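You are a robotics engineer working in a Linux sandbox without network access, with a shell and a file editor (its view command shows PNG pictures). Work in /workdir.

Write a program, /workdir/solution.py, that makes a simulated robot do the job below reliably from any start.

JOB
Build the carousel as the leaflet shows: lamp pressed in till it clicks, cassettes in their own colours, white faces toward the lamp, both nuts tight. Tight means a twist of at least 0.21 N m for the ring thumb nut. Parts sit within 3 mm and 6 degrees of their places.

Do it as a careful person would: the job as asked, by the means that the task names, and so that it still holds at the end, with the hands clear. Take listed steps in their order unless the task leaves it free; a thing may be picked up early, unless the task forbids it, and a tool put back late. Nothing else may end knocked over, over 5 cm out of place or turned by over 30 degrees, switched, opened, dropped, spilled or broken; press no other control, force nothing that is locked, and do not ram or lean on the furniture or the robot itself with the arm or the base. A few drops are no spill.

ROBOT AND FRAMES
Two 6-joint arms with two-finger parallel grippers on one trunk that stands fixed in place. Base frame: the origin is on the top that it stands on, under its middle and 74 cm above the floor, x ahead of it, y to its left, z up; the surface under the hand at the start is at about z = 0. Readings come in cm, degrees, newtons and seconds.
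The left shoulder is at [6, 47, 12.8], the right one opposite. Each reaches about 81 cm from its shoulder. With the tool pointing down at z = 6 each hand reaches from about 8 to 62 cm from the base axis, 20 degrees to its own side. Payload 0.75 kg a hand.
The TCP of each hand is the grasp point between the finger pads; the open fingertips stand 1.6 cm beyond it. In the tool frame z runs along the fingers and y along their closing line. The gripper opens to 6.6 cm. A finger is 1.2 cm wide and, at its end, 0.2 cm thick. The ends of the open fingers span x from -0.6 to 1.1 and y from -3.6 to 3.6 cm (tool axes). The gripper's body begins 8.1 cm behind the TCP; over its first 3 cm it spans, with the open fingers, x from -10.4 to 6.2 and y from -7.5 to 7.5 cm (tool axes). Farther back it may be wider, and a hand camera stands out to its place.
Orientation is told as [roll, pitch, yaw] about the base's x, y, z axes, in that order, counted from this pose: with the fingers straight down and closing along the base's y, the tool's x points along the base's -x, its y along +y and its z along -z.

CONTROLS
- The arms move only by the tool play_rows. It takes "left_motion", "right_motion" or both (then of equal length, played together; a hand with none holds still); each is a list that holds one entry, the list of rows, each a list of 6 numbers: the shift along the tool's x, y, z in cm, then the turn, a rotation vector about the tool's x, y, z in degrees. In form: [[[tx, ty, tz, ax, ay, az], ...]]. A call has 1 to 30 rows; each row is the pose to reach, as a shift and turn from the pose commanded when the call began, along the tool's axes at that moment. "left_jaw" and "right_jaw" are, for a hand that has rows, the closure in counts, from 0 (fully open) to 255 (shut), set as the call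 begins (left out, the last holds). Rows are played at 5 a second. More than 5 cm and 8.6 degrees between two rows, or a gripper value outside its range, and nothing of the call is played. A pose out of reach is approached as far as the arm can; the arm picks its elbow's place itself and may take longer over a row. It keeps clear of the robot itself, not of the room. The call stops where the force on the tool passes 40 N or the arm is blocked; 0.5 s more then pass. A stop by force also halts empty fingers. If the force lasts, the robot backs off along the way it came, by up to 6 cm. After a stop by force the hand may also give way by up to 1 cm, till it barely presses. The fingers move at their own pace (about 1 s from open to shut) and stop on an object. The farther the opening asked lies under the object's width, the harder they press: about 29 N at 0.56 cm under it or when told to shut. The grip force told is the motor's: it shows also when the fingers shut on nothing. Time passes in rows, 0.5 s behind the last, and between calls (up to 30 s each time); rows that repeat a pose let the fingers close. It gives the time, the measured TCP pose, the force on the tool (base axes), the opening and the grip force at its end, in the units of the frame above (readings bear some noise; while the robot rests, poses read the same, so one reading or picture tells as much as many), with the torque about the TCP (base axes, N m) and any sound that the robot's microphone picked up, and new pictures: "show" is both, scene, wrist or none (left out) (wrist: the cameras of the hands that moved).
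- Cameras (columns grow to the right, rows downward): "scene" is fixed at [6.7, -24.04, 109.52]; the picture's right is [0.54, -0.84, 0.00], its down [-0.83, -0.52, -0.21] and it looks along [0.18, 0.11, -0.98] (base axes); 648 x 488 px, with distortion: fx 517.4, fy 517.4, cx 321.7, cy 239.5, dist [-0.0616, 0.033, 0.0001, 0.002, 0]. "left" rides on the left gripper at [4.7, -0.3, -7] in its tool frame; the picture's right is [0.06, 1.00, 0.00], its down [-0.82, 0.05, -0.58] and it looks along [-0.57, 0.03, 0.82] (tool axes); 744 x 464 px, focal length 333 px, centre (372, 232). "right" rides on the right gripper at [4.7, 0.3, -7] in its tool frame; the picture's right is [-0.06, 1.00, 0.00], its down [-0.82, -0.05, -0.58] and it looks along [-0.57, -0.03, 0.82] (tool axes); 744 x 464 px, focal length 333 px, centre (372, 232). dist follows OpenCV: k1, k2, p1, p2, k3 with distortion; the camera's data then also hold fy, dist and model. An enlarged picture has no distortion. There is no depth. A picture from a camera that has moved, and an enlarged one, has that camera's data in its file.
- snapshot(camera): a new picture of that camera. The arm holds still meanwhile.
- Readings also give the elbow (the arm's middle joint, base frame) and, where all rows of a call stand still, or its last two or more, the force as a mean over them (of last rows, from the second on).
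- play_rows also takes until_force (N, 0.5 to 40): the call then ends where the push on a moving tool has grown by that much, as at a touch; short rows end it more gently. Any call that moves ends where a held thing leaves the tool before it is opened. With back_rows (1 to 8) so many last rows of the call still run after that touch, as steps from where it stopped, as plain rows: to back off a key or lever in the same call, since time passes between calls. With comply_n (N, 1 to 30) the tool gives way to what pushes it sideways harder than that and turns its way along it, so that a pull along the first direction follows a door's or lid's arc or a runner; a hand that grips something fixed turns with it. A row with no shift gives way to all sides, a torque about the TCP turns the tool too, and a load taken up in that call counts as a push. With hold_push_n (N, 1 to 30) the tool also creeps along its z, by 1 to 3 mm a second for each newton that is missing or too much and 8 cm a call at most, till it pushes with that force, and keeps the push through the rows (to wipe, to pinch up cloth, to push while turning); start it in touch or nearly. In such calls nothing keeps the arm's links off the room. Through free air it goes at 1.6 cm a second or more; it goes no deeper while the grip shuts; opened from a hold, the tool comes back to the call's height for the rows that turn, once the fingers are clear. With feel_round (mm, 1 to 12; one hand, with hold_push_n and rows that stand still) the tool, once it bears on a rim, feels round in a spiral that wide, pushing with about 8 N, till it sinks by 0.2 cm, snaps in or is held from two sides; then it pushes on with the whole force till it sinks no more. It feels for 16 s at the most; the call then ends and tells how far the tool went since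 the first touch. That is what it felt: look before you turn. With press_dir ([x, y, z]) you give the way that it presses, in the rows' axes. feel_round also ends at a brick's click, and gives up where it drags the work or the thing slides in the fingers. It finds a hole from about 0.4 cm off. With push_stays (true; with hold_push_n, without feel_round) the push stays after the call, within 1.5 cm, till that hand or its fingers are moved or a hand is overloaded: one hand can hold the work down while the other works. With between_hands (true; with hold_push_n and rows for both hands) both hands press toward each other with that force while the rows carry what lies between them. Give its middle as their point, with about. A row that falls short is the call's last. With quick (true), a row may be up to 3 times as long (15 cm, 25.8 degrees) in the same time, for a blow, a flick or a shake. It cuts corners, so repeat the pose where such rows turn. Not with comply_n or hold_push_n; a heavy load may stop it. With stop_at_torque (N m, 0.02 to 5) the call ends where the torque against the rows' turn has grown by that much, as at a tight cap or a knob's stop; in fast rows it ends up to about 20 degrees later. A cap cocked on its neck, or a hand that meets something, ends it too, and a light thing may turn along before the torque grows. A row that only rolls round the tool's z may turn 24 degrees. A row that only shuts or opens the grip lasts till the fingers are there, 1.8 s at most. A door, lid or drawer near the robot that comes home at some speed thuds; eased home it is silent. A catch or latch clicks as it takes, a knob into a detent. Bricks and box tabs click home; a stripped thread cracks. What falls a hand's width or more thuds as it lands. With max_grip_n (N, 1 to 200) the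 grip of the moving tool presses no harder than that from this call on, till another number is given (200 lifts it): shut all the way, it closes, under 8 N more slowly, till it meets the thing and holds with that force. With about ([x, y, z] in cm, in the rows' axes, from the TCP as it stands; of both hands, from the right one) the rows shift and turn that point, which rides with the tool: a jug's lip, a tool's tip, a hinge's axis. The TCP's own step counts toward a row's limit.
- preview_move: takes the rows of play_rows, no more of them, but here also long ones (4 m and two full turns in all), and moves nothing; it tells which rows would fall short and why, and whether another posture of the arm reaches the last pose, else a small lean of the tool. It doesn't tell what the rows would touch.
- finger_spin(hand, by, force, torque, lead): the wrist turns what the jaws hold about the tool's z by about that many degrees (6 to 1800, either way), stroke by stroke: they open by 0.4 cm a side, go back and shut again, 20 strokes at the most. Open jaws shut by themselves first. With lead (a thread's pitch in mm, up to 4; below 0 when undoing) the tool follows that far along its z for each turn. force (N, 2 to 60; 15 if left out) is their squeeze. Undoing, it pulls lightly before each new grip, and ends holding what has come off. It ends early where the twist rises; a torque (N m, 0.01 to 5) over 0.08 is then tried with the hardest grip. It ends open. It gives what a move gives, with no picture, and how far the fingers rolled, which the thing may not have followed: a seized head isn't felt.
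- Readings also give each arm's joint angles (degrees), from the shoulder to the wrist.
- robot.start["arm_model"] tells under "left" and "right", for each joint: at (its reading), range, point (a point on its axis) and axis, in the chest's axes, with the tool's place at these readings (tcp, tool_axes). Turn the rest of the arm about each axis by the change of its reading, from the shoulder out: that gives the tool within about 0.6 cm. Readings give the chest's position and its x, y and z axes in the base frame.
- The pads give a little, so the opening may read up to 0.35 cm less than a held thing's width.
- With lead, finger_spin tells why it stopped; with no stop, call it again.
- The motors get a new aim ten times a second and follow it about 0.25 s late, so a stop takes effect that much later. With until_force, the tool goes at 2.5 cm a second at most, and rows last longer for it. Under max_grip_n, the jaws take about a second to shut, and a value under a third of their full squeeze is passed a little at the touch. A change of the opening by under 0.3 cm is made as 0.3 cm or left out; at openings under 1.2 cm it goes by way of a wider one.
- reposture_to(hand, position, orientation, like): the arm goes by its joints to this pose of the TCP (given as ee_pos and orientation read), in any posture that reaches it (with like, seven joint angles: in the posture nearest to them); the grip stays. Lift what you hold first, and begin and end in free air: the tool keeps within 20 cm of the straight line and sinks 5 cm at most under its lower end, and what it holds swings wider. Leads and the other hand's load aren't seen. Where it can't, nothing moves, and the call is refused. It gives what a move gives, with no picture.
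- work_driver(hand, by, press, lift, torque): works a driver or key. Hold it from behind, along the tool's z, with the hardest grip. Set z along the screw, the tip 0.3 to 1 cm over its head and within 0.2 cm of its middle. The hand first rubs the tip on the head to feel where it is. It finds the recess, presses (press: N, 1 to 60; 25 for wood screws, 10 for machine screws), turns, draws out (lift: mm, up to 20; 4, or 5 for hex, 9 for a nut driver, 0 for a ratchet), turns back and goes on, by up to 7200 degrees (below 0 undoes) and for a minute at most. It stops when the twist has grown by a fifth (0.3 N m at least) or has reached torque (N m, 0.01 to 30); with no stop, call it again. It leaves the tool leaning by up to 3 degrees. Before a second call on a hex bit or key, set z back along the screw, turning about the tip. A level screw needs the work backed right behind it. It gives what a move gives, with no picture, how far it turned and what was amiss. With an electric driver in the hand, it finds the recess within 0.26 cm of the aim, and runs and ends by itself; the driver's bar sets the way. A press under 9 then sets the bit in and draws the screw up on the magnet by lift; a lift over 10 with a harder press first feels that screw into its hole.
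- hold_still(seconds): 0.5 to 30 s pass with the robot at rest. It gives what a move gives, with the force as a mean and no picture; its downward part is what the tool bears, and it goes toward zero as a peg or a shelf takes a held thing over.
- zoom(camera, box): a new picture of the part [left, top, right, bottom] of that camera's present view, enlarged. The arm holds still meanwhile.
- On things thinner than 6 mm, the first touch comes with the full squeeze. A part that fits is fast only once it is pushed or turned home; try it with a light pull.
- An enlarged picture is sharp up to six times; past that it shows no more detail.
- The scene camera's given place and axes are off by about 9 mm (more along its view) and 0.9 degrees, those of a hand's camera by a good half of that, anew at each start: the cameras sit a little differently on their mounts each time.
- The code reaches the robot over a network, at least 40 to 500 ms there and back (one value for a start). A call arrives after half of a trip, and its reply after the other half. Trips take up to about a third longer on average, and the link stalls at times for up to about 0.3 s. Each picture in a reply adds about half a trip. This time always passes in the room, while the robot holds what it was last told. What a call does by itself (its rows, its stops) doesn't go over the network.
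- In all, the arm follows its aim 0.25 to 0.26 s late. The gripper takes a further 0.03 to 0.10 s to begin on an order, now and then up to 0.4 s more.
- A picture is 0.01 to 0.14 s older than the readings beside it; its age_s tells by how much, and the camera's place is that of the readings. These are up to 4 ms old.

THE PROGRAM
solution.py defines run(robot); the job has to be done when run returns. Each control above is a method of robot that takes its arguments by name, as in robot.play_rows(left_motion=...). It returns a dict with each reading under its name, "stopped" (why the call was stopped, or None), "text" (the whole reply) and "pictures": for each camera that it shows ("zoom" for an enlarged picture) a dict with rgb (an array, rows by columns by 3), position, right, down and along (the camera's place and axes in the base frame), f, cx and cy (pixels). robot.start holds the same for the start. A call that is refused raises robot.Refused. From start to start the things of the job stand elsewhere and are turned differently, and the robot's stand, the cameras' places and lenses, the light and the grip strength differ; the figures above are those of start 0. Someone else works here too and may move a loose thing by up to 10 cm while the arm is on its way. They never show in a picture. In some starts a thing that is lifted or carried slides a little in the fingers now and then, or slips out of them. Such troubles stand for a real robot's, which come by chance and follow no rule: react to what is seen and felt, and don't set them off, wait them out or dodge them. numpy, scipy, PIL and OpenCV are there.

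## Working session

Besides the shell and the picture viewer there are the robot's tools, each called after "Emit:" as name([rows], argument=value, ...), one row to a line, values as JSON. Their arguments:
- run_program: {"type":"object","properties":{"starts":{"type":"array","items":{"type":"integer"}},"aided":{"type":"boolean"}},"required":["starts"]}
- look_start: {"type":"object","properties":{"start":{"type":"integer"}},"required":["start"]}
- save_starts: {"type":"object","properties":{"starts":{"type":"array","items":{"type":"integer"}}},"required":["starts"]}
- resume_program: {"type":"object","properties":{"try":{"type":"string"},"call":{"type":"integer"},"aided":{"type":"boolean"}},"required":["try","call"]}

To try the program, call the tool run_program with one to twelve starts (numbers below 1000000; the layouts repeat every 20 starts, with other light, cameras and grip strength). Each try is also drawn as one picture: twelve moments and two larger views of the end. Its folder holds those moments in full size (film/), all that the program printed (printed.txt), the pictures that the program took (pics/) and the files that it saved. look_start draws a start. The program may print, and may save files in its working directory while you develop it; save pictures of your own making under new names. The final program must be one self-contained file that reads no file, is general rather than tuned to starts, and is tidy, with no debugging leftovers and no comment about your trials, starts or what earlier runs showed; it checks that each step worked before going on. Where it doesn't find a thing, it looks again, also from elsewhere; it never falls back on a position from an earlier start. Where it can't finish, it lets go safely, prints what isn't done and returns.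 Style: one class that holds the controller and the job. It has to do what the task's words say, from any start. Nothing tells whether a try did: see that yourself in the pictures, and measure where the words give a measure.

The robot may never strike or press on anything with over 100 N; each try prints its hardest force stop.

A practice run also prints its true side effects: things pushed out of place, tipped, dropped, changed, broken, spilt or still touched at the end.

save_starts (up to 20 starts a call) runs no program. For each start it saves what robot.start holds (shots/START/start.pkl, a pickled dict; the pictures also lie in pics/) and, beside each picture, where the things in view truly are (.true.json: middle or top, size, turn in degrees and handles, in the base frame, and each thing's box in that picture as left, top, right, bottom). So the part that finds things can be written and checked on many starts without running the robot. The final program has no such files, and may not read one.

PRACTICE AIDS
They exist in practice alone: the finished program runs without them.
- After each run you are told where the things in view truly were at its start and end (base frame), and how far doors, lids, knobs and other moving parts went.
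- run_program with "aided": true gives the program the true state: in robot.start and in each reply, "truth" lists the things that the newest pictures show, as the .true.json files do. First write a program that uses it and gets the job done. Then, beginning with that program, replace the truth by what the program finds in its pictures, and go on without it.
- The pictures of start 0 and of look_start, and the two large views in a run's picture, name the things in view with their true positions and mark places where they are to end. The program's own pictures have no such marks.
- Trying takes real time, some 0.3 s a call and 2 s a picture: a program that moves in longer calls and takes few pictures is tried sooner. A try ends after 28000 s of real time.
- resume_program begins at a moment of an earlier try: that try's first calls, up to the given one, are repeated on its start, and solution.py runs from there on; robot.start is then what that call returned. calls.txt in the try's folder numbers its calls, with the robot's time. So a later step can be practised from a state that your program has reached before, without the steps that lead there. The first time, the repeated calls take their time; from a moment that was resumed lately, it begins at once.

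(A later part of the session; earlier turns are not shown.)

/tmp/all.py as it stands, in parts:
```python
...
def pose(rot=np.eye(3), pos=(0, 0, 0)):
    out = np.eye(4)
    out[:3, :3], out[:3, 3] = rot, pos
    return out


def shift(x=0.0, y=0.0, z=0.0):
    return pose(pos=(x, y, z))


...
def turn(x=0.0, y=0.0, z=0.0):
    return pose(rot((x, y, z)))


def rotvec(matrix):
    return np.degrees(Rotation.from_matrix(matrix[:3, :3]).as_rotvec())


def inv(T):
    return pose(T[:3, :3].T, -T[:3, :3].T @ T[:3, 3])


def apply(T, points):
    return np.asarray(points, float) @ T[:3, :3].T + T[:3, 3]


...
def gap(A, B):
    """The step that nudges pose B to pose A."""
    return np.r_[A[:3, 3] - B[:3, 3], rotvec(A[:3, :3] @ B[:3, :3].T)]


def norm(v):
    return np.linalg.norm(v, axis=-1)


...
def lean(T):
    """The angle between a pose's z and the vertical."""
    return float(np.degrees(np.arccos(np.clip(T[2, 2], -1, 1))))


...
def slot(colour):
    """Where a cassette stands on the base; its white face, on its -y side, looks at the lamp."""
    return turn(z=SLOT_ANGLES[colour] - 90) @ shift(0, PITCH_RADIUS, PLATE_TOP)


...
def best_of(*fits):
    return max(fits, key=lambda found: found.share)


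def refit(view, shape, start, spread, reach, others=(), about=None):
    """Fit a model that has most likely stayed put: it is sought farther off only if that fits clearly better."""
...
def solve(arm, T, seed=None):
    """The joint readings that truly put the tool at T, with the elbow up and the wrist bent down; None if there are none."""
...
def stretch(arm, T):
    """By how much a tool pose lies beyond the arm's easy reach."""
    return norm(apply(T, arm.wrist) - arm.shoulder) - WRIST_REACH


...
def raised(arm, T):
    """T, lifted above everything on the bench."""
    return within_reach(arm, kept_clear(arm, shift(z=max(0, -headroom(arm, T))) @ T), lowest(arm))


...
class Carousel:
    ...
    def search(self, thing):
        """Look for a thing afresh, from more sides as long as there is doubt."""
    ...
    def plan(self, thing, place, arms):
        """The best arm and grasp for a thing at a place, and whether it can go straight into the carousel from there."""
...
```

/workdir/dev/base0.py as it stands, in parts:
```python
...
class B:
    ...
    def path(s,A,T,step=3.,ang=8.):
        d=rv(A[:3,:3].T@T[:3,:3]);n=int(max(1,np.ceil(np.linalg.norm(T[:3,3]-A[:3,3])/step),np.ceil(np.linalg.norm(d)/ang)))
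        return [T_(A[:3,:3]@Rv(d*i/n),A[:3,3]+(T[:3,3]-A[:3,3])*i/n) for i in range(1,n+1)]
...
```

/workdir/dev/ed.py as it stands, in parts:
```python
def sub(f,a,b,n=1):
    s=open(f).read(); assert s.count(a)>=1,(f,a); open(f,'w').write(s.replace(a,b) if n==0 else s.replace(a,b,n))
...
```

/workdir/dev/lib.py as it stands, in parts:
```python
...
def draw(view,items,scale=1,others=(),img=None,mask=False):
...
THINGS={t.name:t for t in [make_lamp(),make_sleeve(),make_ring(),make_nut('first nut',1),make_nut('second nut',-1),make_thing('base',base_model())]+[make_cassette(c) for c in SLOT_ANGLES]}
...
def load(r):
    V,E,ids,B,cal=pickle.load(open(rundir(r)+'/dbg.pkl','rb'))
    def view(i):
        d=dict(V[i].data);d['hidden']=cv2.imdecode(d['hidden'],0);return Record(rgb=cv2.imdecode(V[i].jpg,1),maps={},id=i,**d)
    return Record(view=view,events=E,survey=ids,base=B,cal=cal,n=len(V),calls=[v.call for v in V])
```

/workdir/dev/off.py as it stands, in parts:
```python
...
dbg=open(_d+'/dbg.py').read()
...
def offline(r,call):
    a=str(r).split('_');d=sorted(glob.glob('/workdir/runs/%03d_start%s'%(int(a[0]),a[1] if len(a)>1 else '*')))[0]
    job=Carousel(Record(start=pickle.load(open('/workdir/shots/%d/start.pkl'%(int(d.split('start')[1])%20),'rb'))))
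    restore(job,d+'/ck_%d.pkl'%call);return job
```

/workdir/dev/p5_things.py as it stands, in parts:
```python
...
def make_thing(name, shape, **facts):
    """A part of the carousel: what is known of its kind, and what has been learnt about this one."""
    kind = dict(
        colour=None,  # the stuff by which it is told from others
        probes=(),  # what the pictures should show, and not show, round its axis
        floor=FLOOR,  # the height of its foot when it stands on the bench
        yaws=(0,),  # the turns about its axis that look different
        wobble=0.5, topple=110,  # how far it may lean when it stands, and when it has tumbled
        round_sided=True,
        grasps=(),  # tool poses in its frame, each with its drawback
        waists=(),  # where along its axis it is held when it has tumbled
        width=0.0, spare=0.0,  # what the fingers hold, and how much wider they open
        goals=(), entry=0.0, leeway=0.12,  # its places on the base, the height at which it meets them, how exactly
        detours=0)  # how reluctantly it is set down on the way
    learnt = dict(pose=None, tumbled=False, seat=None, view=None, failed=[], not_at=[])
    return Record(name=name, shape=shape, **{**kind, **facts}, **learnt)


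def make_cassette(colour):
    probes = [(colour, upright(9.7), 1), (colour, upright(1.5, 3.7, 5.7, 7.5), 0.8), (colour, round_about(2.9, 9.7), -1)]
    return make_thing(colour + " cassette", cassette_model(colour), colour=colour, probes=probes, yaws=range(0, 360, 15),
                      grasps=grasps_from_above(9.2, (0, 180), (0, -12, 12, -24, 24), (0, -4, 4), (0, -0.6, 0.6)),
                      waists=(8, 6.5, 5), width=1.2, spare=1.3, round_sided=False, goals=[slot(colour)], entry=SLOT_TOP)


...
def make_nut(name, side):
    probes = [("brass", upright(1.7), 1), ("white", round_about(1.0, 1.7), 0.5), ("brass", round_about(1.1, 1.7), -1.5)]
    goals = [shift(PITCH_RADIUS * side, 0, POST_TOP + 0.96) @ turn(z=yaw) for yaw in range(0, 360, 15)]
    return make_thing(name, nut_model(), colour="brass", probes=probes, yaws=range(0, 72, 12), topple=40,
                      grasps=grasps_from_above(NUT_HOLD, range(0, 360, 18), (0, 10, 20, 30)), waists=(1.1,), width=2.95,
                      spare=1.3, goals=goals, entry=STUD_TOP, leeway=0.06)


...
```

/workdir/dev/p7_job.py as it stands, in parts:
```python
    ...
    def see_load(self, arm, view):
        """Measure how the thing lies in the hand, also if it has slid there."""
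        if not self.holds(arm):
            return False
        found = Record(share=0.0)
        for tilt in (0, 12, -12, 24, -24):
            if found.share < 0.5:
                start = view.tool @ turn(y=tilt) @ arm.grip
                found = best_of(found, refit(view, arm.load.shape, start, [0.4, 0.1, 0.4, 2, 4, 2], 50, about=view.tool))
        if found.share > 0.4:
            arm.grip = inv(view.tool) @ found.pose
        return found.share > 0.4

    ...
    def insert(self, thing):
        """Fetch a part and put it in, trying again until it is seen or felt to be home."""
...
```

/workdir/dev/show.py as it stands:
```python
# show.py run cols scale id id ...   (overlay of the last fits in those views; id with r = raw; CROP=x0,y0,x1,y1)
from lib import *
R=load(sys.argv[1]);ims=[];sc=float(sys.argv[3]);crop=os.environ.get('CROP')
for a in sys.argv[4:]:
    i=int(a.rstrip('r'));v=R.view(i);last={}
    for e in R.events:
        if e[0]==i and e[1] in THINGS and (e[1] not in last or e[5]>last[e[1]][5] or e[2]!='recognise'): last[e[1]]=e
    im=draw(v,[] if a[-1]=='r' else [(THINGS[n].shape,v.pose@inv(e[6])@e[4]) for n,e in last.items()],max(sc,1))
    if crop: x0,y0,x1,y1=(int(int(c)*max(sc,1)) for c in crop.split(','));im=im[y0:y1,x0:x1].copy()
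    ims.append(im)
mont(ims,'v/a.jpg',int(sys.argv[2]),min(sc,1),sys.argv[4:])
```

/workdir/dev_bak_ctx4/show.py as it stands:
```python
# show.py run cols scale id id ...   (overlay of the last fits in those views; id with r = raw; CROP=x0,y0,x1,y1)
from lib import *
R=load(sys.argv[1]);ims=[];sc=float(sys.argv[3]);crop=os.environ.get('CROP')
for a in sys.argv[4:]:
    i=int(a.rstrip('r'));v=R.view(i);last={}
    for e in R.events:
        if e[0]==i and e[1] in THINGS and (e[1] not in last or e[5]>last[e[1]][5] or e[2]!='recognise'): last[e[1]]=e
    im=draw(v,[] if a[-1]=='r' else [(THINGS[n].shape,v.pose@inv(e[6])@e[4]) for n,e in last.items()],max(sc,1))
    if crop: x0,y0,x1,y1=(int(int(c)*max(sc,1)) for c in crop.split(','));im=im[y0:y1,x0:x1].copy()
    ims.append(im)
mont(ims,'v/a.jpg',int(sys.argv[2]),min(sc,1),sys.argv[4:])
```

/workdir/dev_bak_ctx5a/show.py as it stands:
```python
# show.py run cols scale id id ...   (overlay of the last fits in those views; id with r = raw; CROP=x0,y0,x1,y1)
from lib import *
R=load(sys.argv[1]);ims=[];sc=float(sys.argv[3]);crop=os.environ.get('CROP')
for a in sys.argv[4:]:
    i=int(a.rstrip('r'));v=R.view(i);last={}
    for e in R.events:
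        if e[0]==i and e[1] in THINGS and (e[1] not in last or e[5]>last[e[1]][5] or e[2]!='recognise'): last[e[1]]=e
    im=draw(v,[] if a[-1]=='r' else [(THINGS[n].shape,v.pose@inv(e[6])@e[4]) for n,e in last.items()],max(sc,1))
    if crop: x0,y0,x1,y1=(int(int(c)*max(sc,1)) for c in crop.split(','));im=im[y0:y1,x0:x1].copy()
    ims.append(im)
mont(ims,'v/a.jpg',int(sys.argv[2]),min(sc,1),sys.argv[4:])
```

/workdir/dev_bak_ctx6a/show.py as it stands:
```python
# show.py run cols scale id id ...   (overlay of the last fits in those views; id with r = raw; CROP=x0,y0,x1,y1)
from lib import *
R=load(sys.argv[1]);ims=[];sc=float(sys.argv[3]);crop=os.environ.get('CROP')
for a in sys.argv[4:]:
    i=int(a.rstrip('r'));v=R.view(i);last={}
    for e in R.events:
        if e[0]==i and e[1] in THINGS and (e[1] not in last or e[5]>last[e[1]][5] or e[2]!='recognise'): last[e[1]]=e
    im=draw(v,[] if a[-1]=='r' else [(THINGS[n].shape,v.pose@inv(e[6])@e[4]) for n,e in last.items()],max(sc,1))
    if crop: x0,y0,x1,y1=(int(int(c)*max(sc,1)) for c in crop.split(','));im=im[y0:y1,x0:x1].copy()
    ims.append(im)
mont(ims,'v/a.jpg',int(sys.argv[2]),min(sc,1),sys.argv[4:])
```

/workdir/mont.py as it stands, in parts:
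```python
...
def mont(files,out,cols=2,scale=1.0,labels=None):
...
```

```bash
cd /workdir && rm -f v/a.jpg; python3 dev/show.py 38_33 2 1 21 22 23 24; cat lg.sh; ./lg.sh 38_33 . 200 170 | sed -n '/v20 /,$p' | head -80
```

```text
#!/bin/bash
# lg.sh run[_start] [from-pattern] [n] [width]
s='*'; [[ $1 == *_* ]] && s=${1#*_}
d=$(ls -d /workdir/runs/$(printf %03d ${1%%_*})_start$s | head -1)
awk -v p="${2:-plan}" '$0~p{f=1} f' $d/log.txt | grep -v -e 'N$' -e 'fit support' -e calibrate -e 'settle True' -e '  grip ' | sed 's/  */ /g; s/ cassette//g; s/ F \[[^]]*\]//' | cut -c1-${4:-170} | head -${3:-60}
 50 112.5 fit inspect v20 lamp 0.85 [ 0.18 -0.07 0.24 -0.15 0.07 -0.01]
 50 112.5 inspect lamp right
 50 112.5 plan lamp right True 0.75 grasp [0. 0. 9.6] tilt 4.00
 53 115.6 fit take v21 lamp 0.83 [-0.03 0.03 0.05 0.23 -0.03 -0.01]
 58 122.5 descend right 0.00
 61 126.7 take right lamp True
 64 130.9 fit see_load v22 lamp 0.56 [ 0.75 0.38 -1.16 1.74 -3.67 0.01]
 64 130.9 load True [ 0.26 -0.15 10.92] [ 68.16 -166.15 -1.59] 1.76
 64 130.9 fit see_base v22 base 0.77 [ 0.02 -0.01 0.01 -0.39 -0.07 -0.08]
 67 135.0 fit see_base v23 base 0.76 [ 0.01 0.02 0.01 0.48 -0.26 0.09]
 67 135.0 fit bring_over v23 lamp 0.57 [-0. 0.01 0. 0.01 0.01 -0. ]
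 70 139.4 bring_over lamp True
 71 141.5 < play_rows stopped in row 7 (right hand): FORCE; 
 72 143.1 < play_rows stopped in row 3 (right hand): FORCE; 
 72 143.1 descend right 1.24
 72 143.1 lower lamp False
 72 143.1 press_in lamp False
 75 146.3 fit see_load v24 lamp 0.56 [-0.04 -0.09 -0.19 -1.05 1.02 0. ]
 75 146.3 load True [ 0.34 -0.19 11.11] [ 67.68 -164.96 -2.69] 1.76
 75 146.3 fit see_base v24 base 0.74 [ 0.01 -0.02 -0.01 -0.38 0.35 0. ]
 78 150.5 fit see_base v25 base 0.75 [-0.03 0.02 -0.01 0.2 -0.09 0.01]
 78 150.5 fit bring_over v25 lamp 0.54 [-0.01 -0.01 0.05 -0.01 -0.01 0. ]
 81 155.0 bring_over lamp True
 82 157.1 < play_rows stopped in row 6 (right hand): FORCE; 
 83 158.6 < play_rows stopped in row 3 (right hand): FORCE; 
 83 158.6 descend right 1.05
 83 158.6 lower lamp False
 83 158.6 press_in lamp False
 86 161.8 fit see_load v26 lamp 0.52 [-0.07 -0.01 -0.02 -0.27 0.59 0.01]
 86 161.8 load True [ 0.41 -0.16 11.13] [ 67.43 -164.37 -2.81] 1.76
 86 161.8 fit see_base v26 base 0.74 [ 0.03 -0.02 0.02 -0.12 0.11 0.03]
 89 165.9 fit see_base v27 base 0.75 [-0.03 0.04 0.02 0.16 -0.15 -0.04]
 89 165.9 fit bring_over v27 lamp 0.44 [-0. -0.02 0.03 -0.02 -0. 0. ]
 92 170.2 bring_over lamp True
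 93 172.3 < play_rows stopped in row 7 (right hand): FORCE; 
 94 173.8 < play_rows stopped in row 3 (right hand): FORCE; 
 94 173.8 descend right 0.97
 94 173.8 lower lamp False
 94 173.8 press_in lamp False
 97 176.9 fit see_load v28 lamp 0.56 [-0.52 -0.4 0. -2.48 3.19 0.03]
 97 176.9 load True [ 1.07 -0.15 11.1 ] [ 66. -160.84 -5. ] 1.76
 97 176.9 fit see_base v28 base 0.71 [-0.01 -0.04 -0.04 -0.23 0.18 0.06]
 100 181.2 fit see_base v29 base 0.74 [ 0.01 0.03 0.01 0.17 -0.19 -0.05]
 100 181.2 fit bring_over v29 lamp 0.47 [-0.02 -0.02 0.03 -0.02 -0. 0. ]
 103 185.6 bring_over lamp True
 104 187.6 < play_rows stopped in row 6 (right hand): FORCE; 
 105 189.2 < play_rows stopped in row 3 (right hand): FORCE; 
 105 189.2 descend right 0.98
 105 189.2 lower lamp False
 105 189.2 press_in lamp False
 108 192.5 fit see_load v30 lamp 0.52 [-0.42 -0.35 0.03 -2.41 2.98 -0. ]
 108 192.5 load True [ 1.6 -0.15 11.01] [ 64.67 -157.47 -7.07] 1.76
 108 192.5 fit see_base v30 base 0.72 [-0. -0.04 -0.01 -0.14 0.02 -0.13]
 111 196.9 fit see_base v31 base 0.76 [ 0.02 0.04 0.06 0.17 -0.02 0.13]
 111 196.9 fit bring_over v31 lamp 0.48 [-0. -0.01 0.01 -0. 0.01 -0. ]
 114 201.3 bring_over lamp True
 115 203.4 < play_rows stopped in row 6 (right hand): FORCE; 
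 116 205.1 descend right 0.00
 116 205.1 lower lamp True
 117 205.1 fit see_base v32 base 0.73 [-0.02 0.01 0.01 0.12 0.08 0.01]
 117 205.1 fit in_place v32 lamp 0.44 [ 0.21 0.03 -0.15 0.01 -0. 0. ]
 117 205.1 in_place lamp True
 119 209.4 push right None
 121 212.8 push right None
 123 216.2 push right None
 125 219.6 push right None
 128 222.3 fit see_base v33 base 0.72 [ 0.04 -0.01 -0.01 -0.12 -0.06 -0.03]
 128 222.3 fit in_place v33 lamp 0.28 [ 0.37 -0.09 -0.15 -0.01 0.01 -0.03]
 128 222.3 in_place lamp False
 128 222.3 press_in lamp False
 131 226.1 fit inspect v34 lamp 0.00 [-0.26 -0.14 -0.19 -0.04 0.71 0.68]
 131 226.1 fit inspect v34 lamp 0.00 [-0.02 0.05 -0.52 -0.29 0.76 -0. ]
 131 226.1 inspect lamp False
 148 253.7 locate lamp True [ 28.22 -28. 4.02] -140.72 84.61 TUMBLED
 148 253.7 search lamp None
 150 260.7 fit inspect v42 lamp 0.71 [ 0.07 -0.01 0.71 -1.81 2.65 0.01]
 150 260.7 inspect lamp right
 150 260.7 plan lamp right False 26.60 grasp [ 0.43 -0. 9.78] tilt 45.80
 152 264.5 real 251.22 MB 340
```

View /workdir/v/a.jpg

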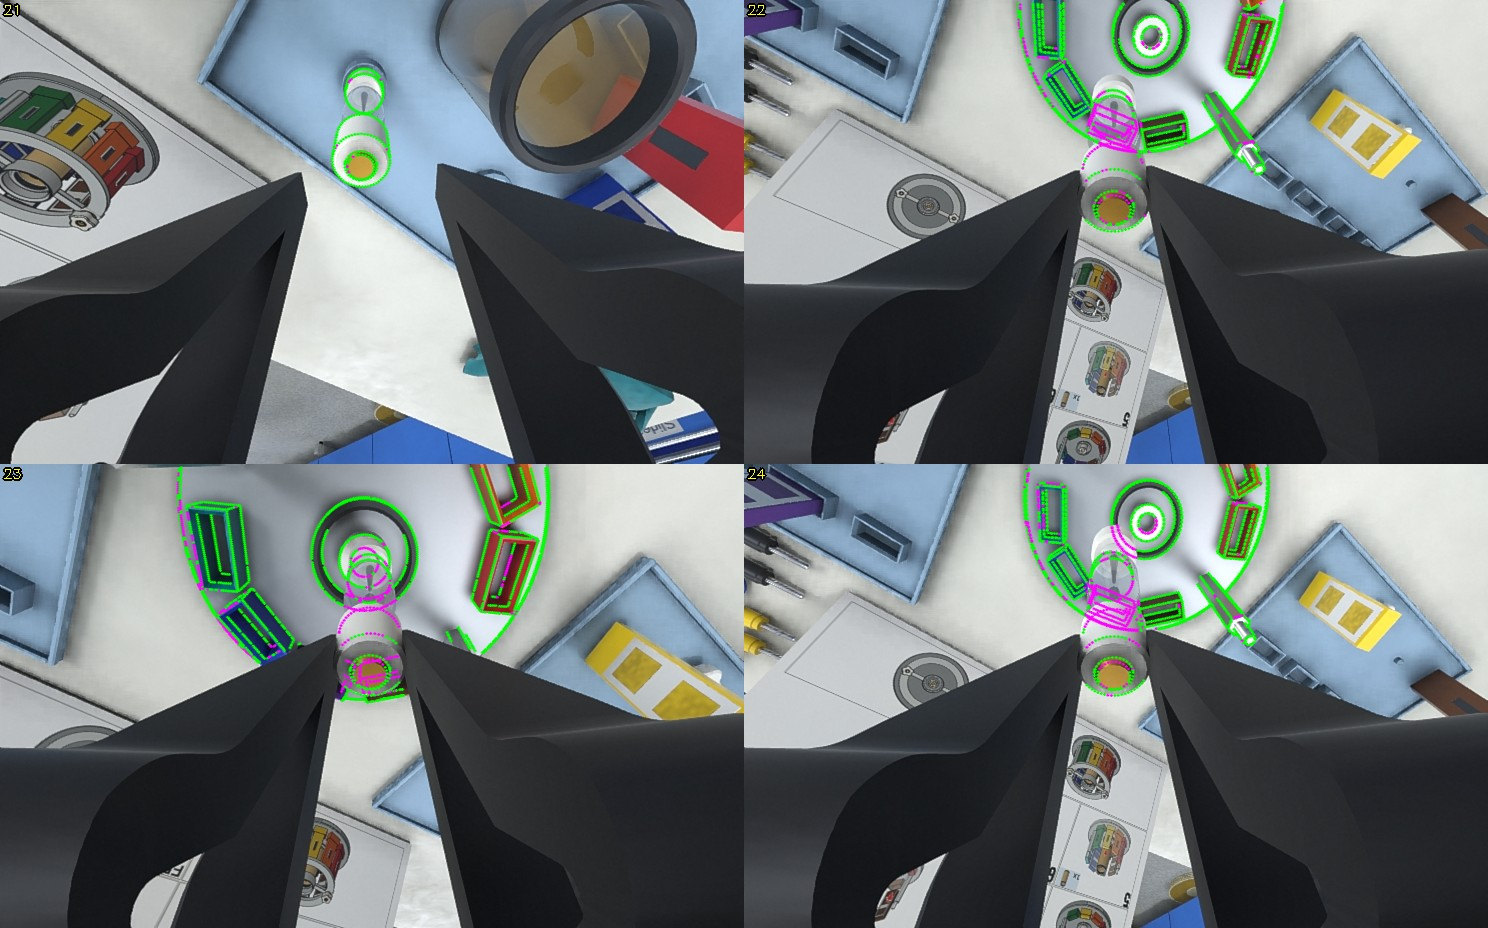

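```bash
cd /workdir && cat dev/lib.py dev/off.py dev/show.py dev/dbg.py; cat an.py; ls runs | tr '\n' ' '
```

```text
import os,pickle,sys,json,glob,time
_d=os.path.dirname(os.path.abspath(__file__))
sys.path.insert(0,os.path.dirname(_d))
open('/tmp/all.py','w').write(''.join(open(_f).read() for _f in sorted(glob.glob(_d+'/p[0-9]*.py'))));exec(compile(open('/tmp/all.py').read(),'/tmp/all.py','exec'))
from mont import mont
np.set_printoptions(precision=2,suppress=True,linewidth=170)
def draw(view,items,scale=1,others=(),img=None,mask=False):
    im=cv2.resize(view.rgb.astype(np.uint8)[:,:,::-1],None,fx=scale,fy=scale,interpolation=cv2.INTER_CUBIC) if img is None else img
    if mask: im[cv2.resize(view.hidden,im.shape[1::-1])>0,2]=120
    for shape,T in items:
        e=visible_edges(view,shape,T,others,3000)
        if not len(e.points): continue
        scan(e,4);m,s,_=match(e,T,0.9)
        for p,mm,ss in zip(e.pixels,m,s):
            q=(p+0.5)*scale-0.5
            cv2.circle(im,(int(q[0]*8),int(q[1]*8)),6,(0,255,0) if ss>0.5 and abs(mm)<1.2 else (255,0,255),-1,cv2.LINE_AA,3)
    return im
def truth(s):
    th=[]
    for f in sorted(glob.glob(f'{_d}/../shots/{s%20}/pics/*.true.json')):
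        for t in json.load(open(f))['things']:
            if all(x['name']!=t['name'] or x['centre']!=t['centre'] for x in th): th.append(t)
    return th
def at(t): return shift(t['centre'][0],t['centre'][1],t['foot_top_z'][0])@turn(z=t['yaw'])
THINGS={t.name:t for t in [make_lamp(),make_sleeve(),make_ring(),make_nut('first nut',1),make_nut('second nut',-1),make_thing('base',base_model())]+[make_cassette(c) for c in SLOT_ANGLES]}
def rundir(r):
    a=str(r).split('_');return sorted(glob.glob('/workdir/runs/%03d_start%s'%(int(a[0]),a[1] if len(a)>1 else '*')))[0]
def load(r):
    V,E,ids,B,cal=pickle.load(open(rundir(r)+'/dbg.pkl','rb'))
    def view(i):
        d=dict(V[i].data);d['hidden']=cv2.imdecode(d['hidden'],0);return Record(rgb=cv2.imdecode(V[i].jpg,1),maps={},id=i,**d)
    return Record(view=view,events=E,survey=ids,base=B,cal=cal,n=len(V),calls=[v.call for v in V])
# offline job from a checkpoint: from off import *; job=offline('28_17',652)
import os,sys,glob,pickle,time
_d=os.path.dirname(os.path.abspath(__file__))
src=''.join(open(f).read() for f in sorted(glob.glob(_d+'/p[0-9]*.py')))
dbg=open(_d+'/dbg.py').read()
exec(compile(src+"\nCLOCK=[0,0]\n"+dbg[dbg.index('def restore'):dbg.index('RESUME = None')],'/tmp/all.py','exec'))
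open('/tmp/all.py','w').write(src)
np.set_printoptions(precision=2,suppress=True,linewidth=170)
def offline(r,call):
    a=str(r).split('_');d=sorted(glob.glob('/workdir/runs/%03d_start%s'%(int(a[0]),a[1] if len(a)>1 else '*')))[0]
    job=Carousel(Record(start=pickle.load(open('/workdir/shots/%d/start.pkl'%(int(d.split('start')[1])%20),'rb'))))
    restore(job,d+'/ck_%d.pkl'%call);return job
# show.py run cols scale id id ...   (overlay of the last fits in those views; id with r = raw; CROP=x0,y0,x1,y1)
from lib import *
R=load(sys.argv[1]);ims=[];sc=float(sys.argv[3]);crop=os.environ.get('CROP')
for a in sys.argv[4:]:
    i=int(a.rstrip('r'));v=R.view(i);last={}
    for e in R.events:
        if e[0]==i and e[1] in THINGS and (e[1] not in last or e[5]>last[e[1]][5] or e[2]!='recognise'): last[e[1]]=e
    im=draw(v,[] if a[-1]=='r' else [(THINGS[n].shape,v.pose@inv(e[6])@e[4]) for n,e in last.items()],max(sc,1))
    if crop: x0,y0,x1,y1=(int(int(c)*max(sc,1)) for c in crop.split(','));im=im[y0:y1,x0:x1].copy()
    ims.append(im)
mont(ims,'v/a.jpg',int(sys.argv[2]),min(sc,1),sys.argv[4:])


# ---- development hooks
import pickle, traceback, inspect as _inspect
EVENTS, LINES, CLOCK = [], [], [0, 0]
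def note(*a):
    LINES.append('%4d %6.1f ' % tuple(CLOCK) + ' '.join(np.array2string(x, precision=2, suppress_small=True, max_line_width=200) if isinstance(x, np.ndarray) else '%.2f' % x if isinstance(x, float) else str(x) for x in a))
    open('log.txt', 'a').write(LINES[-1] + '\n')
class Spy:
    def __init__(s, robot): s.r = robot; s.start = robot.start; s.Refused = robot.Refused
    def __getattr__(s, name):
        def f(**k):
            r = getattr(s.r, name)(**k); CLOCK[0] += 1; CLOCK[1] = r.get('clock', CLOCK[1])
            known = ('clock', 'left', 'right', 'chest')
            extra = [l for l in r['text'].split('\n') if l and not l.startswith(known) and not (l.startswith('stops so far') and not r['stopped'])]
            if name not in ('snapshot', 'zoom') and (r['stopped'] or extra or name != 'play_rows'): note('   <', name, ' | '.join(extra).replace('the commanded pose now lies on the row\'s line, as far along as the tool got', '').replace('the force on the tool changed by as much as was asked', 'FORCE')[:500])
            return r
        return f
_make_view, _fit, VIEWS = make_view, fit, []
def _freeze(v):
    l = v.live
    if l is not None: v.data = dict(f=l.f, centre=l.centre, size=l.size, pose=l.pose, tint=l.tint, hidden=cv2.imencode('.png', l.hidden)[1], tool=getattr(l, 'tool', None), arm=getattr(getattr(l, 'arm', None), 'name', 'scene'), q=getattr(l, 'q', None)); v.live = None
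def make_view(p):
    for old in VIEWS[:-3]:
        if old.live is not None and not any(old.live is v for v in JOB[0].views) and JOB[0].lamp.pose is not None: _freeze(old)
    v = _make_view(p); v.id = len(VIEWS); VIEWS.append(Record(jpg=cv2.imencode('.png', v.rgb.astype(np.uint8))[1], call=CLOCK[0], live=v)); return v
JOB = []
def _event(view, shape, start, r, who, show):
    name = next((t.name for t in JOB[0].parts + [JOB[0].base] if t.shape is shape), 'fingers')
    EVENTS.append((view.id, name, who, start, r.pose, r.share, view.pose))
    if show: note('   fit', who, 'v%d' % view.id, name, r.share, gap(r.pose, start))
def fit(view, shape, start, *a, **k):
    r = _fit(view, shape, start, *a, **k)
    who = _inspect.stack(0)[1].function
    if who != 'refit': _event(view, shape, start, r, who, who not in ('recognise', 'find_fingers', 'sight_base', 'find_base'))
    return r
_recognise = recognise
def recognise(view, thing, place, tumbled, reach, guesses=()):
    r = _recognise(view, thing, place, tumbled, reach, guesses)
    if len(guesses): _event(view, thing.shape, guesses[0], r, 'inspect', True)
    return r
_refit = refit
def refit(view, shape, start, *a, **k):
    r = _refit(view, shape, start, *a, **k); who = _inspect.stack(0)[1].function; _event(view, shape, start, r, who, who not in ('support', '<listcomp>')); return r
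_fm = facing_margin
def facing_margin(view, thing, T):
    r = _fm(view, thing, T); who = _inspect.stack(0)[1].function
    if who != 'recognise': note('   facing', who, 'v%d' % view.id, thing.name, r, *['NOTE False'] * (r < (0.1 if who == 'faces_lamp' else -0.01)))
    return r
def spy_on(name):
    f = getattr(Carousel, name)
    def g(s, *a, **k):
        r = f(s, *a, **k)
        d = [x.name for x in a if hasattr(x, 'name')]
        if name == 'plan':
            if r.arm and _inspect.stack(0)[1].function == 'fetch': note(name, *d, r.arm.name, r.direct, r.cost, 'grasp', r.grasp[:3, 3], 'tilt', 180 - lean(r.grasp))
        elif name == 'settle':
            pt = a[2] if len(a) > 2 else (0, 0, 0); note('   settle', norm(gap(a[1] @ shift(*pt), tool_pose(a[0]) @ shift(*pt))[:2]) < .12, gap(a[1] @ shift(*pt), tool_pose(a[0]) @ shift(*pt)))
        elif name == 'locate': note(name, *d, r, *([] if a[0].pose is None else [a[0].pose[:3, 3], heading(a[0].pose[:3, 0]), lean(a[0].pose)]), a[0].tumbled and 'TUMBLED' or '')
        elif name == 'calibrate': note(name, r, s.left.offsets, s.right.offsets)
        elif name == 'grip': note('   grip', a[1], '->', a[0].width)
        elif name == 'see_load': note('   load', r, *([a[0].grip[:3, 3], rotvec(a[0].grip)] if r else []), a[0].width)
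        elif name == 'resting_place': note(name, r[:3, 3], lean(r))
        elif name == 'inspect': note(name, *d, r.name if r else False)
        else: note(name, *d, r, 'F', s.right.force)
        return r
    setattr(Carousel, name, g)
for _n in 'plan settle locate calibrate grip see_load inspect take set_down bring_over lower descend insert search resting_place push press_in screw_on regrip in_place drop_in find_base_again learn_arms'.split():
    if hasattr(Carousel, _n): spy_on(_n)
TRACE = []
_play = Carousel.play
def _p(s, arm, *a, **k):
    r = _play(s, arm, *a, **k); TRACE.append((CLOCK[0], arm.name, r, arm.aim.copy(), arm.q.copy(), arm.force.copy(), np.array(s.reply[arm.name + '_torque']))); return r
Carousel.play = _p
def checkpoint(job):
    d = {k: v for k, v in job.__dict__.items() if k not in ('robot', 'reply', 'views', 'insert', 'survey')}
    pickle.dump((d, [Record(**{**v.__dict__, 'maps': {}, 'rgb': v.rgb.astype(np.uint8), 'arm': None}) for v in job.views]), open('ck_%d.pkl' % CLOCK[0], 'wb')); note('CHECKPOINT')
def restore(job, path):
    d, job.views = pickle.load(open(path, 'rb'))
    def merge(new, old, keys):
        for k in keys: setattr(new, k, getattr(old, k))
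    twin = {o.name: n for n, o in zip(job.parts, d['parts'])}
    for n, o in zip(job.parts + [job.base], d['parts'] + [d['base']]):
        merge(n, o, ('pose', 'seat')); n.tumbled = getattr(o, 'tumbled', False)
    for n, o in zip(job.arms, d['arms']):
        merge(n, o, [k for k in o.__dict__ if k != 'load']); n.load = o.load and twin[o.load.name]
    job.scene = d['scene']; job.sightings = d['sightings']
    for s in job.sightings: s.arm = job.arms[s.arm.name == 'right']
    CLOCK[0] = int(path.split('_')[-1][:-4])
RESUME = None
def run(robot):
    t0 = time.time(); spy = Spy(robot)
    if RESUME: spy.start = {**pickle.load(open('/workdir/shots/0/start.pkl', 'rb')), **robot.start}
    job = Carousel(spy); JOB.append(job)
    if RESUME: restore(job, RESUME)
    try: script(job)
    except Exception: note(traceback.format_exc()[-900:]); print(LINES[-1].strip().split('\n')[-1])
    import resource; note('real', time.time() - t0, 'MB', resource.getrusage(0).ru_maxrss // 1024)
    pickle.dump((TRACE, [Record(**{**a.__dict__, 'load': None}) for a in job.arms]), open('trace.pkl', 'wb'))
    for v in VIEWS: _freeze(v)
    pickle.dump((VIEWS, EVENTS, [v.id for v in job.views], job.base.pose, [(a.offsets, a.mount) for a in job.arms]), open('dbg.pkl', 'wb'))
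# an.py RUN[_start] : anomalies of each start
import sys,glob,re
a=sys.argv[1].split('_');n=int(sys.argv[2]) if len(sys.argv)>2 else 14
for d in sorted(glob.glob('/workdir/runs/%03d_start%s'%(int(a[0]),a[1] if len(a)>1 else '*'))):
    try: L=open(d+'/log.txt').read().split('\n')
    except Exception: print(d[14:],'no log'); continue
    out=[];prev=''
    for l in L:
        s=re.sub(r' F \[[^]]*\]','',re.sub(' +',' ',l)).replace(' cassette','').strip()
        w=s.split(' ')
        bad=False
        if len(w)>3 and w[2]=='fit':
            m=re.search(r'v\d+ .*? (-?\d\.\d\d) \[(.*)\]',s);v=[float(x) for x in m[2].split()];sh=float(m[1]);d3=sum(x*x for x in v[:3])**.5
            lim={'see_load':.45,'see_base':.9,'take':.8,'inspect':1.8,'regrip':.5}.get(w[3],9)
            bad=sh<.45 or d3>lim or (w[3]=='see_load' and max(map(abs,v[3:]))>4)
            s=s[:s.index('[')]+str([round(x,1) for x in v]).replace(',','')
        elif 'False' in s and not s.split(' ')[2] in('plan','settle','locate'): bad=True
        elif len(w)>2 and w[2] in('search','stand_up','NOTE') or 'Error' in s or 'left the tool' in s or ('heard' in s and 'snap' not in s): bad=True
        elif len(w)>2 and w[2]=='locate' and 'False' in s: bad=True
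        elif 'stopped' in s and 'FORCE' not in s and 'torque grew' not in s: bad=True
        if bad: out.append(re.sub(r'^(\d+) \S+',r'\1',s)[:120])
    print('==',d[14:],re.sub(' +',' ',L[-2])[:60],len(out))
    for s in out[:n]: print('  ',s)
020_start0 021_start0 022_start0 023_start1 023_start2 023_start3 024_start2 024_start4 024_start5 024_start6 024_start7 025_start10 025_start11 025_start12 025_start8 025_start9 026_start8 027_start13 027_start14 027_start15 027_start16 027_start17 028_start13 028_start14 028_start15 028_start16 028_start17 029_start10 029_start17 029_start18 029_start19 029_start3 029_start8 030_start21 030_start22 030_start24 030_start25 031_start21 032_start21 033_start21 034_start21 035_start24 036_start25 037_start0 037_start11 037_start19 037_start22 037_start26 037_start27 038_start28 038_start29 038_start30 038_start31 038_start32 038_start33 
```

```bash
cd /workdir && sed -n 1,200p dev/p2_shape.py | sed -n '/def lamp_model/,/^def sleeve/p' ; cat > dev/t13.py <<'E'
from lib import *
R=load('38_33')
ev=[e for e in R.events if e[2]=='see_load']
e=ev[0];v=R.view(e[0]);print(e[0],e[5])
lamp=THINGS['lamp'];g0=inv(v.tool)@e[3]
print(g0[:3,3],rotvec(g0))
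res=[]
for slide in (0,0.6,1.2):
  for tilt in range(-24,25,6):
    start=v.tool@shift(z=slide)@turn(y=tilt)@g0
    f=refit(v,lamp.shape,start,[0.4,0.1,0.4,2,4,2],50,about=v.tool)
    g=inv(v.tool)@f.pose
    print(slide,tilt,round(f.share,2),g[:3,3],apply(g,[0,0,9.6]),round(lean(g),1));res.append(f)
b=best_of(*res)
im=draw(v,[(lamp.shape,b.pose)],4)[200:1000,1200:1800]
im2=draw(v,[(lamp.shape,e[4])],4)[200:1000,1200:1800]
im3=draw(v,[],4)[200:1000,1200:1800]
mont([im,im2,im3],'v/a.jpg',3,1,['best','run','raw'])
E
rm -f v/a.jpg; cd dev && python3 t13.py 2>&1 | tail -32; ls v 2>/dev/null; ls ../v
```

```text
def lamp_model():
    parts = tube("brass", 0.575, 0.18, 1.3, rims=(0,)) + tube("white", 0.94, 1.4, 2.43) + tube("white", 0.94, 8.04, 9.8)
    return model(parts + circle(0.4, 0) + tube("brass", 0.51, 9.9, 10.12, rims=(1,)) + circle(0.43, 10.2))


def sleeve_model():
22 0.5594603644857306
[0.97 0.03 9.69] [  66.72 -162.39   -2.49]
0 -24 0.5 [-5.53 -0.08  9.46] [-0.31 -0.02  1.4 ] 147.1
0 -18 0.47 [-1.53  0.5  10.92] [-0.03  0.02  1.45] 170.6
0 -12 0.54 [ 0.29 -0.13 10.42] [0.48 0.01 0.83] 178.5
0 -6 0.56 [ 0.25 -0.14 10.93] [ 0.13 -0.02  1.33] 178.9
0 0 0.56 [ 0.26 -0.15 10.92] [ 0.13 -0.02  1.32] 178.9
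0 6 0.77 [ 1.07 -0.04 10.7 ] [ 0.25 -0.01  1.13] 175.1
0 12 0.77 [ 1.07 -0.04 10.7 ] [ 0.25 -0.01  1.14] 175.1
0 18 0.44 [ 3.56 -0.96 10.14] [ 0.24 -0.05  1.18] 159.0
0 24 0.44 [ 2.31 -0.34 10.81] [-0.   -0.03  1.5 ] 165.9
0.6 -24 0.52 [-5.25 -0.09  9.92] [-0.41 -0.03  1.63] 149.7
0.6 -18 0.57 [ 0.25 -0.16 10.93] [ 0.12 -0.01  1.33] 178.9
0.6 -12 0.55 [ 0.25 -0.16 10.94] [ 0.12 -0.02  1.34] 178.9
0.6 -6 0.57 [ 0.25 -0.16 10.93] [ 0.12 -0.01  1.33] 178.8
0.6 0 0.77 [ 1.07 -0.04 10.7 ] [ 0.25 -0.01  1.14] 175.1
0.6 6 0.77 [ 1.07 -0.04 10.7 ] [ 0.25 -0.01  1.14] 175.1
0.6 12 0.77 [ 1.07 -0.04 10.71] [ 0.24 -0.01  1.14] 175.0
0.6 18 0.49 [ 1.96 -0.27 10.85] [ 0.01 -0.02  1.45] 168.2
0.6 24 0.41 [ 4.34 -1.03  9.6 ] [ 0.45 -0.03  0.88] 155.2
1.2 -24 0.41 [-2.38 -0.07 11.54] [-0.53 -0.06  2.13] 168.8
1.2 -18 0.45 [-1.66  0.54 11.67] [-0.5  -0.01  2.16] 172.4
1.2 -12 0.56 [ 0.25 -0.16 10.94] [ 0.11 -0.02  1.35] 178.8
1.2 -6 0.57 [ 0.24 -0.17 10.96] [ 0.1  -0.02  1.36] 178.8
1.2 0 0.77 [ 1.07 -0.04 10.71] [ 0.24 -0.01  1.14] 175.1
1.2 6 0.77 [ 1.07 -0.04 10.71] [ 0.24 -0.01  1.15] 175.0
1.2 12 0.77 [ 1.07 -0.04 10.71] [ 0.24 -0.01  1.15] 175.0
1.2 18 0.43 [ 2.31 -0.31 10.84] [-0.02 -0.03  1.53] 165.8
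1.2 24 0.41 [ 4.32 -1.04  9.65] [ 0.42 -0.04  0.93] 155.2
b.jpg
c.jpg
```

```bash
cd /workdir && tail -5 runs/038_start33/log.txt | cut -c1-200; cat runs/038_start33/printed.txt; tail -4 runs/038_start33/calls.txt | cut -c1-200; python3 - <<'E'
import glob,re,collections,numpy as np
D=collections.defaultdict(list)
for f in glob.glob('/workdir/runs/03[078]*/log.txt')+glob.glob('/workdir/runs/02[89]*/log.txt'):
    for l in open(f):
        m=re.search(r'fit see_load v\d+ (.*?) (\d\.\d\d) \[(.*)\]',l)
        if m:
            n=m[1].split()[-1]; v=np.array(m[3].split(),float); D[n].append((float(m[2]),np.linalg.norm(v[:3]),np.linalg.norm(v[3:]),f[14:25],l.split()[0]))
for n,L in D.items():
    s=np.array([x[0] for x in L]);print(n,len(L),np.percentile(s,[0,5,25,50,75]).round(2))
    for x in L:
        if x[1]>0.6 and '038_start33' not in x[3]: print('    ',x[0],round(x[1],2),round(x[2],1),x[3],x[4])
E
```

```text
 148  253.7 search lamp None F [3.4 0.4 1.6]
 150  260.7    fit inspect v42 lamp 0.71 [ 0.07 -0.01  0.71 -1.81  2.65  0.01]
 150  260.7 inspect lamp right
 150  260.7 plan lamp right False 26.60 grasp [ 0.43 -0.    9.78] tilt 45.80
 152  264.5 real 251.22 MB 340
Stopped, because the right arm can't reach [ 36. -22.  17.]. Not done: lamp, brown cassette, purple cassette, blue cassette, teal cassette, green cassette, yellow cassette, orange cassette, red cassette, filter sleeve, top ring, first nut, second nut.
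149 260.7 s play_rows
150 260.9 s snapshot
151 262.5 s play_rows
152 264.5 s play_rows
lamp 27 [0.52 0.53 0.7  0.73 0.76]
cassette 258 [0.67 0.79 0.84 0.86 0.88]
     0.87 0.82 1.5 038_start29 308
sleeve 56 [0.61 0.63 0.68 0.71 0.73]
ring 20 [0.66 0.67 0.71 0.71 0.73]
nut 71 [0.37 0.49 0.57 0.6  0.62]
     0.37 0.85 21.5 028_start13 584
     0.44 0.82 18.1 028_start13 584
```

```bash
cd /workdir && ls runs/038_start33/*.pkl; cat > dev/t14.py <<'E'
from off import *
import pickle
job=offline('38_33',48) if os.path.exists('/workdir/runs/038_start33/ck_48.pkl') else None
V,E,ids,B,cal=pickle.load(open('/workdir/runs/038_start33/dbg.pkl','rb'))
e=[e for e in E if e[0]==42 and e[2]=='inspect'][-1]
lamp=job.lamp;lamp.pose=e[4];lamp.tumbled=True
p=job.plan(lamp,lamp.pose,[job.right]);arm=job.right
T=lamp.pose@p.grasp
print(arm.limits.T)
print(T, solve(arm,T),stretch(arm,T))
up = [0, 0, 1] - T[2, 1] * T[:3, 1]
for h in (4,8,12,16):
    U=shift(z=h)@T;print(h,solve(arm,U),stretch(arm,U))
U=raised(arm,shift(*4*up)@T);print(U,solve(arm,U),stretch(arm,U))
E
cd dev; python3 t14.py
```

```text
runs/038_start33/ck_48.pkl
runs/038_start33/dbg.pkl
runs/038_start33/trace.pkl
[[-175. -104.    2. -175. -105. -175.]
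 [ 175.   70.  178.  175.  126.  175.]]
[[ -0.56  -0.65  -0.51  35.7 ]
 [ -0.48   0.76  -0.44 -21.67]
 [  0.67  -0.    -0.74   5.54]
 [  0.     0.     0.     1.  ]] [ 40.24  41.58  69.91   1.58 109.1    4.06] -5.561136303051853
4 [ 40.24  38.76  67.06   1.58 114.78   4.05] -4.844152094477359
8 [ 40.24  36.75  62.83   1.58 121.01   4.04] -3.8430998006921158
12 None -2.573231236431816
16 None -1.0523700291287028
[[ -0.56  -0.65  -0.51  35.7 ]
 [ -0.48   0.76  -0.44 -21.67]
 [  0.67  -0.    -0.74  17.39]
 [  0.     0.     0.     1.  ]] None -2.623874712373677
```

```bash
cd /workdir && cat dev/ed.py && python3 - <<'E'
import sys;sys.path.insert(0,'dev')
from ed import *
sub('dev/p7_job.py','''        found = Record(share=0.0)
        for tilt in (0, 12, -12, 24, -24):
            if found.share < 0.5:
                start = view.tool @ turn(y=tilt) @ arm.grip
                found = best_of(found, refit(view, arm.load.shape, start, [0.4, 0.1, 0.4, 2, 4, 2], 50, about=view.tool))
        if found.share > 0.4:''','''        found = fit_held(view, arm.load, arm.grip)
        if found.share > 0.4:''')
sub('dev/p5_things.py','''def facing_margin(''','''def fit_held(view, thing, grip):
    """Fit a thing in the hand. Unless it fits well at once, it is also sought lower down and tilted between the fingers."""
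    best = None
    for tilt in (0, 7, -7, 15, -15, 24, -24):
        for slide in (0, 0.9):
            start = shift(z=-slide) @ view.tool @ turn(y=tilt) @ grip
            found = refit(view, thing.shape, start, [0.4, 0.1, 0.4, 2, 4, 2], 50, about=view.tool)
            best = found if best is None or found.share > best.share + 0.04 else best
            if best.share > thing.well_seen:
                return best
    return best


def facing_margin(''')
sub('dev/p5_things.py','''        round_sided=True,
''','''        round_sided=True,
        well_seen=0.66,  # the share of its edges that is found when it is fitted well in the hand
''')
sub('dev/p5_things.py','''round_sided=False, goals=[slot(colour)]''','''round_sided=False, well_seen=0.78, goals=[slot(colour)]''')
sub('dev/p5_things.py','''yaws=range(0, 72, 12), topple=40,''','''yaws=range(0, 72, 12), topple=40, well_seen=0.55,''')
E
cat > dev/t15.py <<'E'
from lib import *
rng=np.random.default_rng(0)
import collections
S=collections.defaultdict(list)
for r in sys.argv[1:]:
    R=load(r);last={}
    for e in R.events:
        if e[2]=='see_load' and (e[0] not in last or e[5]>last[e[0]][5]): last[e[0]]=e
    seen=collections.Counter()
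    for i,e in last.items():
        k=e[1].split()[-1];seen[k]+=1
        if seen[k]>2: continue
        v=R.view(i);th=THINGS[e[1]];true=v.pose@inv(e[6])@e[4];g=inv(v.tool)@true
        for n in range(3):
            sl=rng.uniform(0.3,1.3 if k!='nut' else .6);ti=rng.uniform(-12,12) if k not in('ring','sleeve') else rng.uniform(-5,5)
            g0=turn(y=ti)@shift(rng.uniform(-.3,.3),0,-sl)@g
            t=time.time();f=fit_held(v,th,g0);d=gap(f.pose,true)
            ok=norm(d[:3])<0.15
            S[k].append((ok,time.time()-t))
            if not ok: print(r,i,e[1],'sl %.1f ti %.0f'%(sl,ti),'%.2f vs %.2f'%(f.share,e[5]),d)
for k,L in S.items(): print(k,len(L),np.mean(L,0))
E
cd dev; timeout 560 python3 t15.py 38_28 38_29 37_0 37_19
```

```text
def sub(f,a,b,n=1):
    s=open(f).read(); assert s.count(a)>=1,(f,a); open(f,'w').write(s.replace(a,b) if n==0 else s.replace(a,b,n))
def between(f,a,b,new):
    s=open(f).read(); i=s.index(a); j=s.index(b,i) if b else len(s); open(f,'w').write(s[:i]+new+s[j:])
lamp 12 [1.   0.15]
cassette 24 [1.   0.07]
sleeve 24 [1.   0.68]
ring 12 [1.   0.27]
nut 24 [1.  0.5]
```

```bash
cd /workdir && cat rs.sh mk.sh dev/s_all.py; sed -n 1,90p dev/p1_math.py
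```

```text
#!/bin/bash
# rs.sh run[_start] call [script]: build for resuming
s='*'; [[ $1 == *_* ]] && s=${1#*_}
cd /workdir; ./mk.sh $3; echo "RESUME = '$(ls -d /workdir/runs/$(printf %03d ${1%%_*})_start$s | head -1)/ck_$2.pkl'" >> solution.py
#!/bin/bash
# mk.sh [script]: debug build; mk.sh final: the real thing
cd /workdir
if [ "$1" = final ]; then cat dev/p[1-9]*.py dev/z_run.py > solution.py
else (echo "import time"; cat dev/p[1-9]*.py dev/dbg.py dev/${1:-s_all}.py) > solution.py; fi
python3 -c "import solution"; rm -rf __pycache__
def script(job):
    insert = job.insert
    job.insert = lambda part: part.seat is None and (checkpoint(job), insert(part))
    if RESUME: job.survey = lambda: None
    job.build()
"""Build the light carousel: lamp, eight cassettes, filter sleeve, top ring and two thumb nuts.

Lengths are in cm, angles in degrees; poses are 4 x 4 matrices.
"""
from types import SimpleNamespace as Record

import cv2
import numpy as np
from scipy.optimize import least_squares
from scipy.spatial import ConvexHull
from scipy.spatial.transform import Rotation

# ---------------------------------------------------------------- poses

DOWN = np.diag([-1.0, 1.0, -1.0])


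def pose(rot=np.eye(3), pos=(0, 0, 0)):
    out = np.eye(4)
    out[:3, :3], out[:3, 3] = rot, pos
    return out


def shift(x=0.0, y=0.0, z=0.0):
    return pose(pos=(x, y, z))


def rot(vector):
    return cv2.Rodrigues(np.radians(np.asarray(vector, float)))[0]


def turn(x=0.0, y=0.0, z=0.0):
    return pose(rot((x, y, z)))


def rotvec(matrix):
    return np.degrees(Rotation.from_matrix(matrix[:3, :3]).as_rotvec())


def inv(T):
    return pose(T[:3, :3].T, -T[:3, :3].T @ T[:3, 3])


def apply(T, points):
    return np.asarray(points, float) @ T[:3, :3].T + T[:3, 3]


def nudge(T, step):
    """T shifted by step[:3] and turned about its own origin by step[3:], along the outer axes."""
    return pose(rot(step[3:]) @ T[:3, :3], T[:3, 3] + step[:3])


def gap(A, B):
    """The step that nudges pose B to pose A."""
    return np.r_[A[:3, 3] - B[:3, 3], rotvec(A[:3, :3] @ B[:3, :3].T)]


def norm(v):
    return np.linalg.norm(v, axis=-1)


def unit(v):
    return v / np.maximum(norm(v), 1e-9)[..., None]


def wrap(angle, period=360.0):
    return (angle + period / 2) % period - period / 2


def heading(v):
    return float(np.degrees(np.arctan2(v[1], v[0])))


def lean(T):
    """The angle between a pose's z and the vertical."""
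    return float(np.degrees(np.arccos(np.clip(T[2, 2], -1, 1))))


def level(T):
    """The pose that stands upright on the bench under T."""
    return shift(*T[:2, 3]) @ turn(z=heading(T[:3, 0]))


def ramp(x, low, high):
    return np.clip((x - low) / (high - low), 0, 1)


def polar(radius, angle, z=0.0):
    radius, angle, z = np.broadcast_arrays(radius, np.radians(angle), z)
    return np.stack([radius * np.cos(angle), radius * np.sin(angle), z], -1)
```

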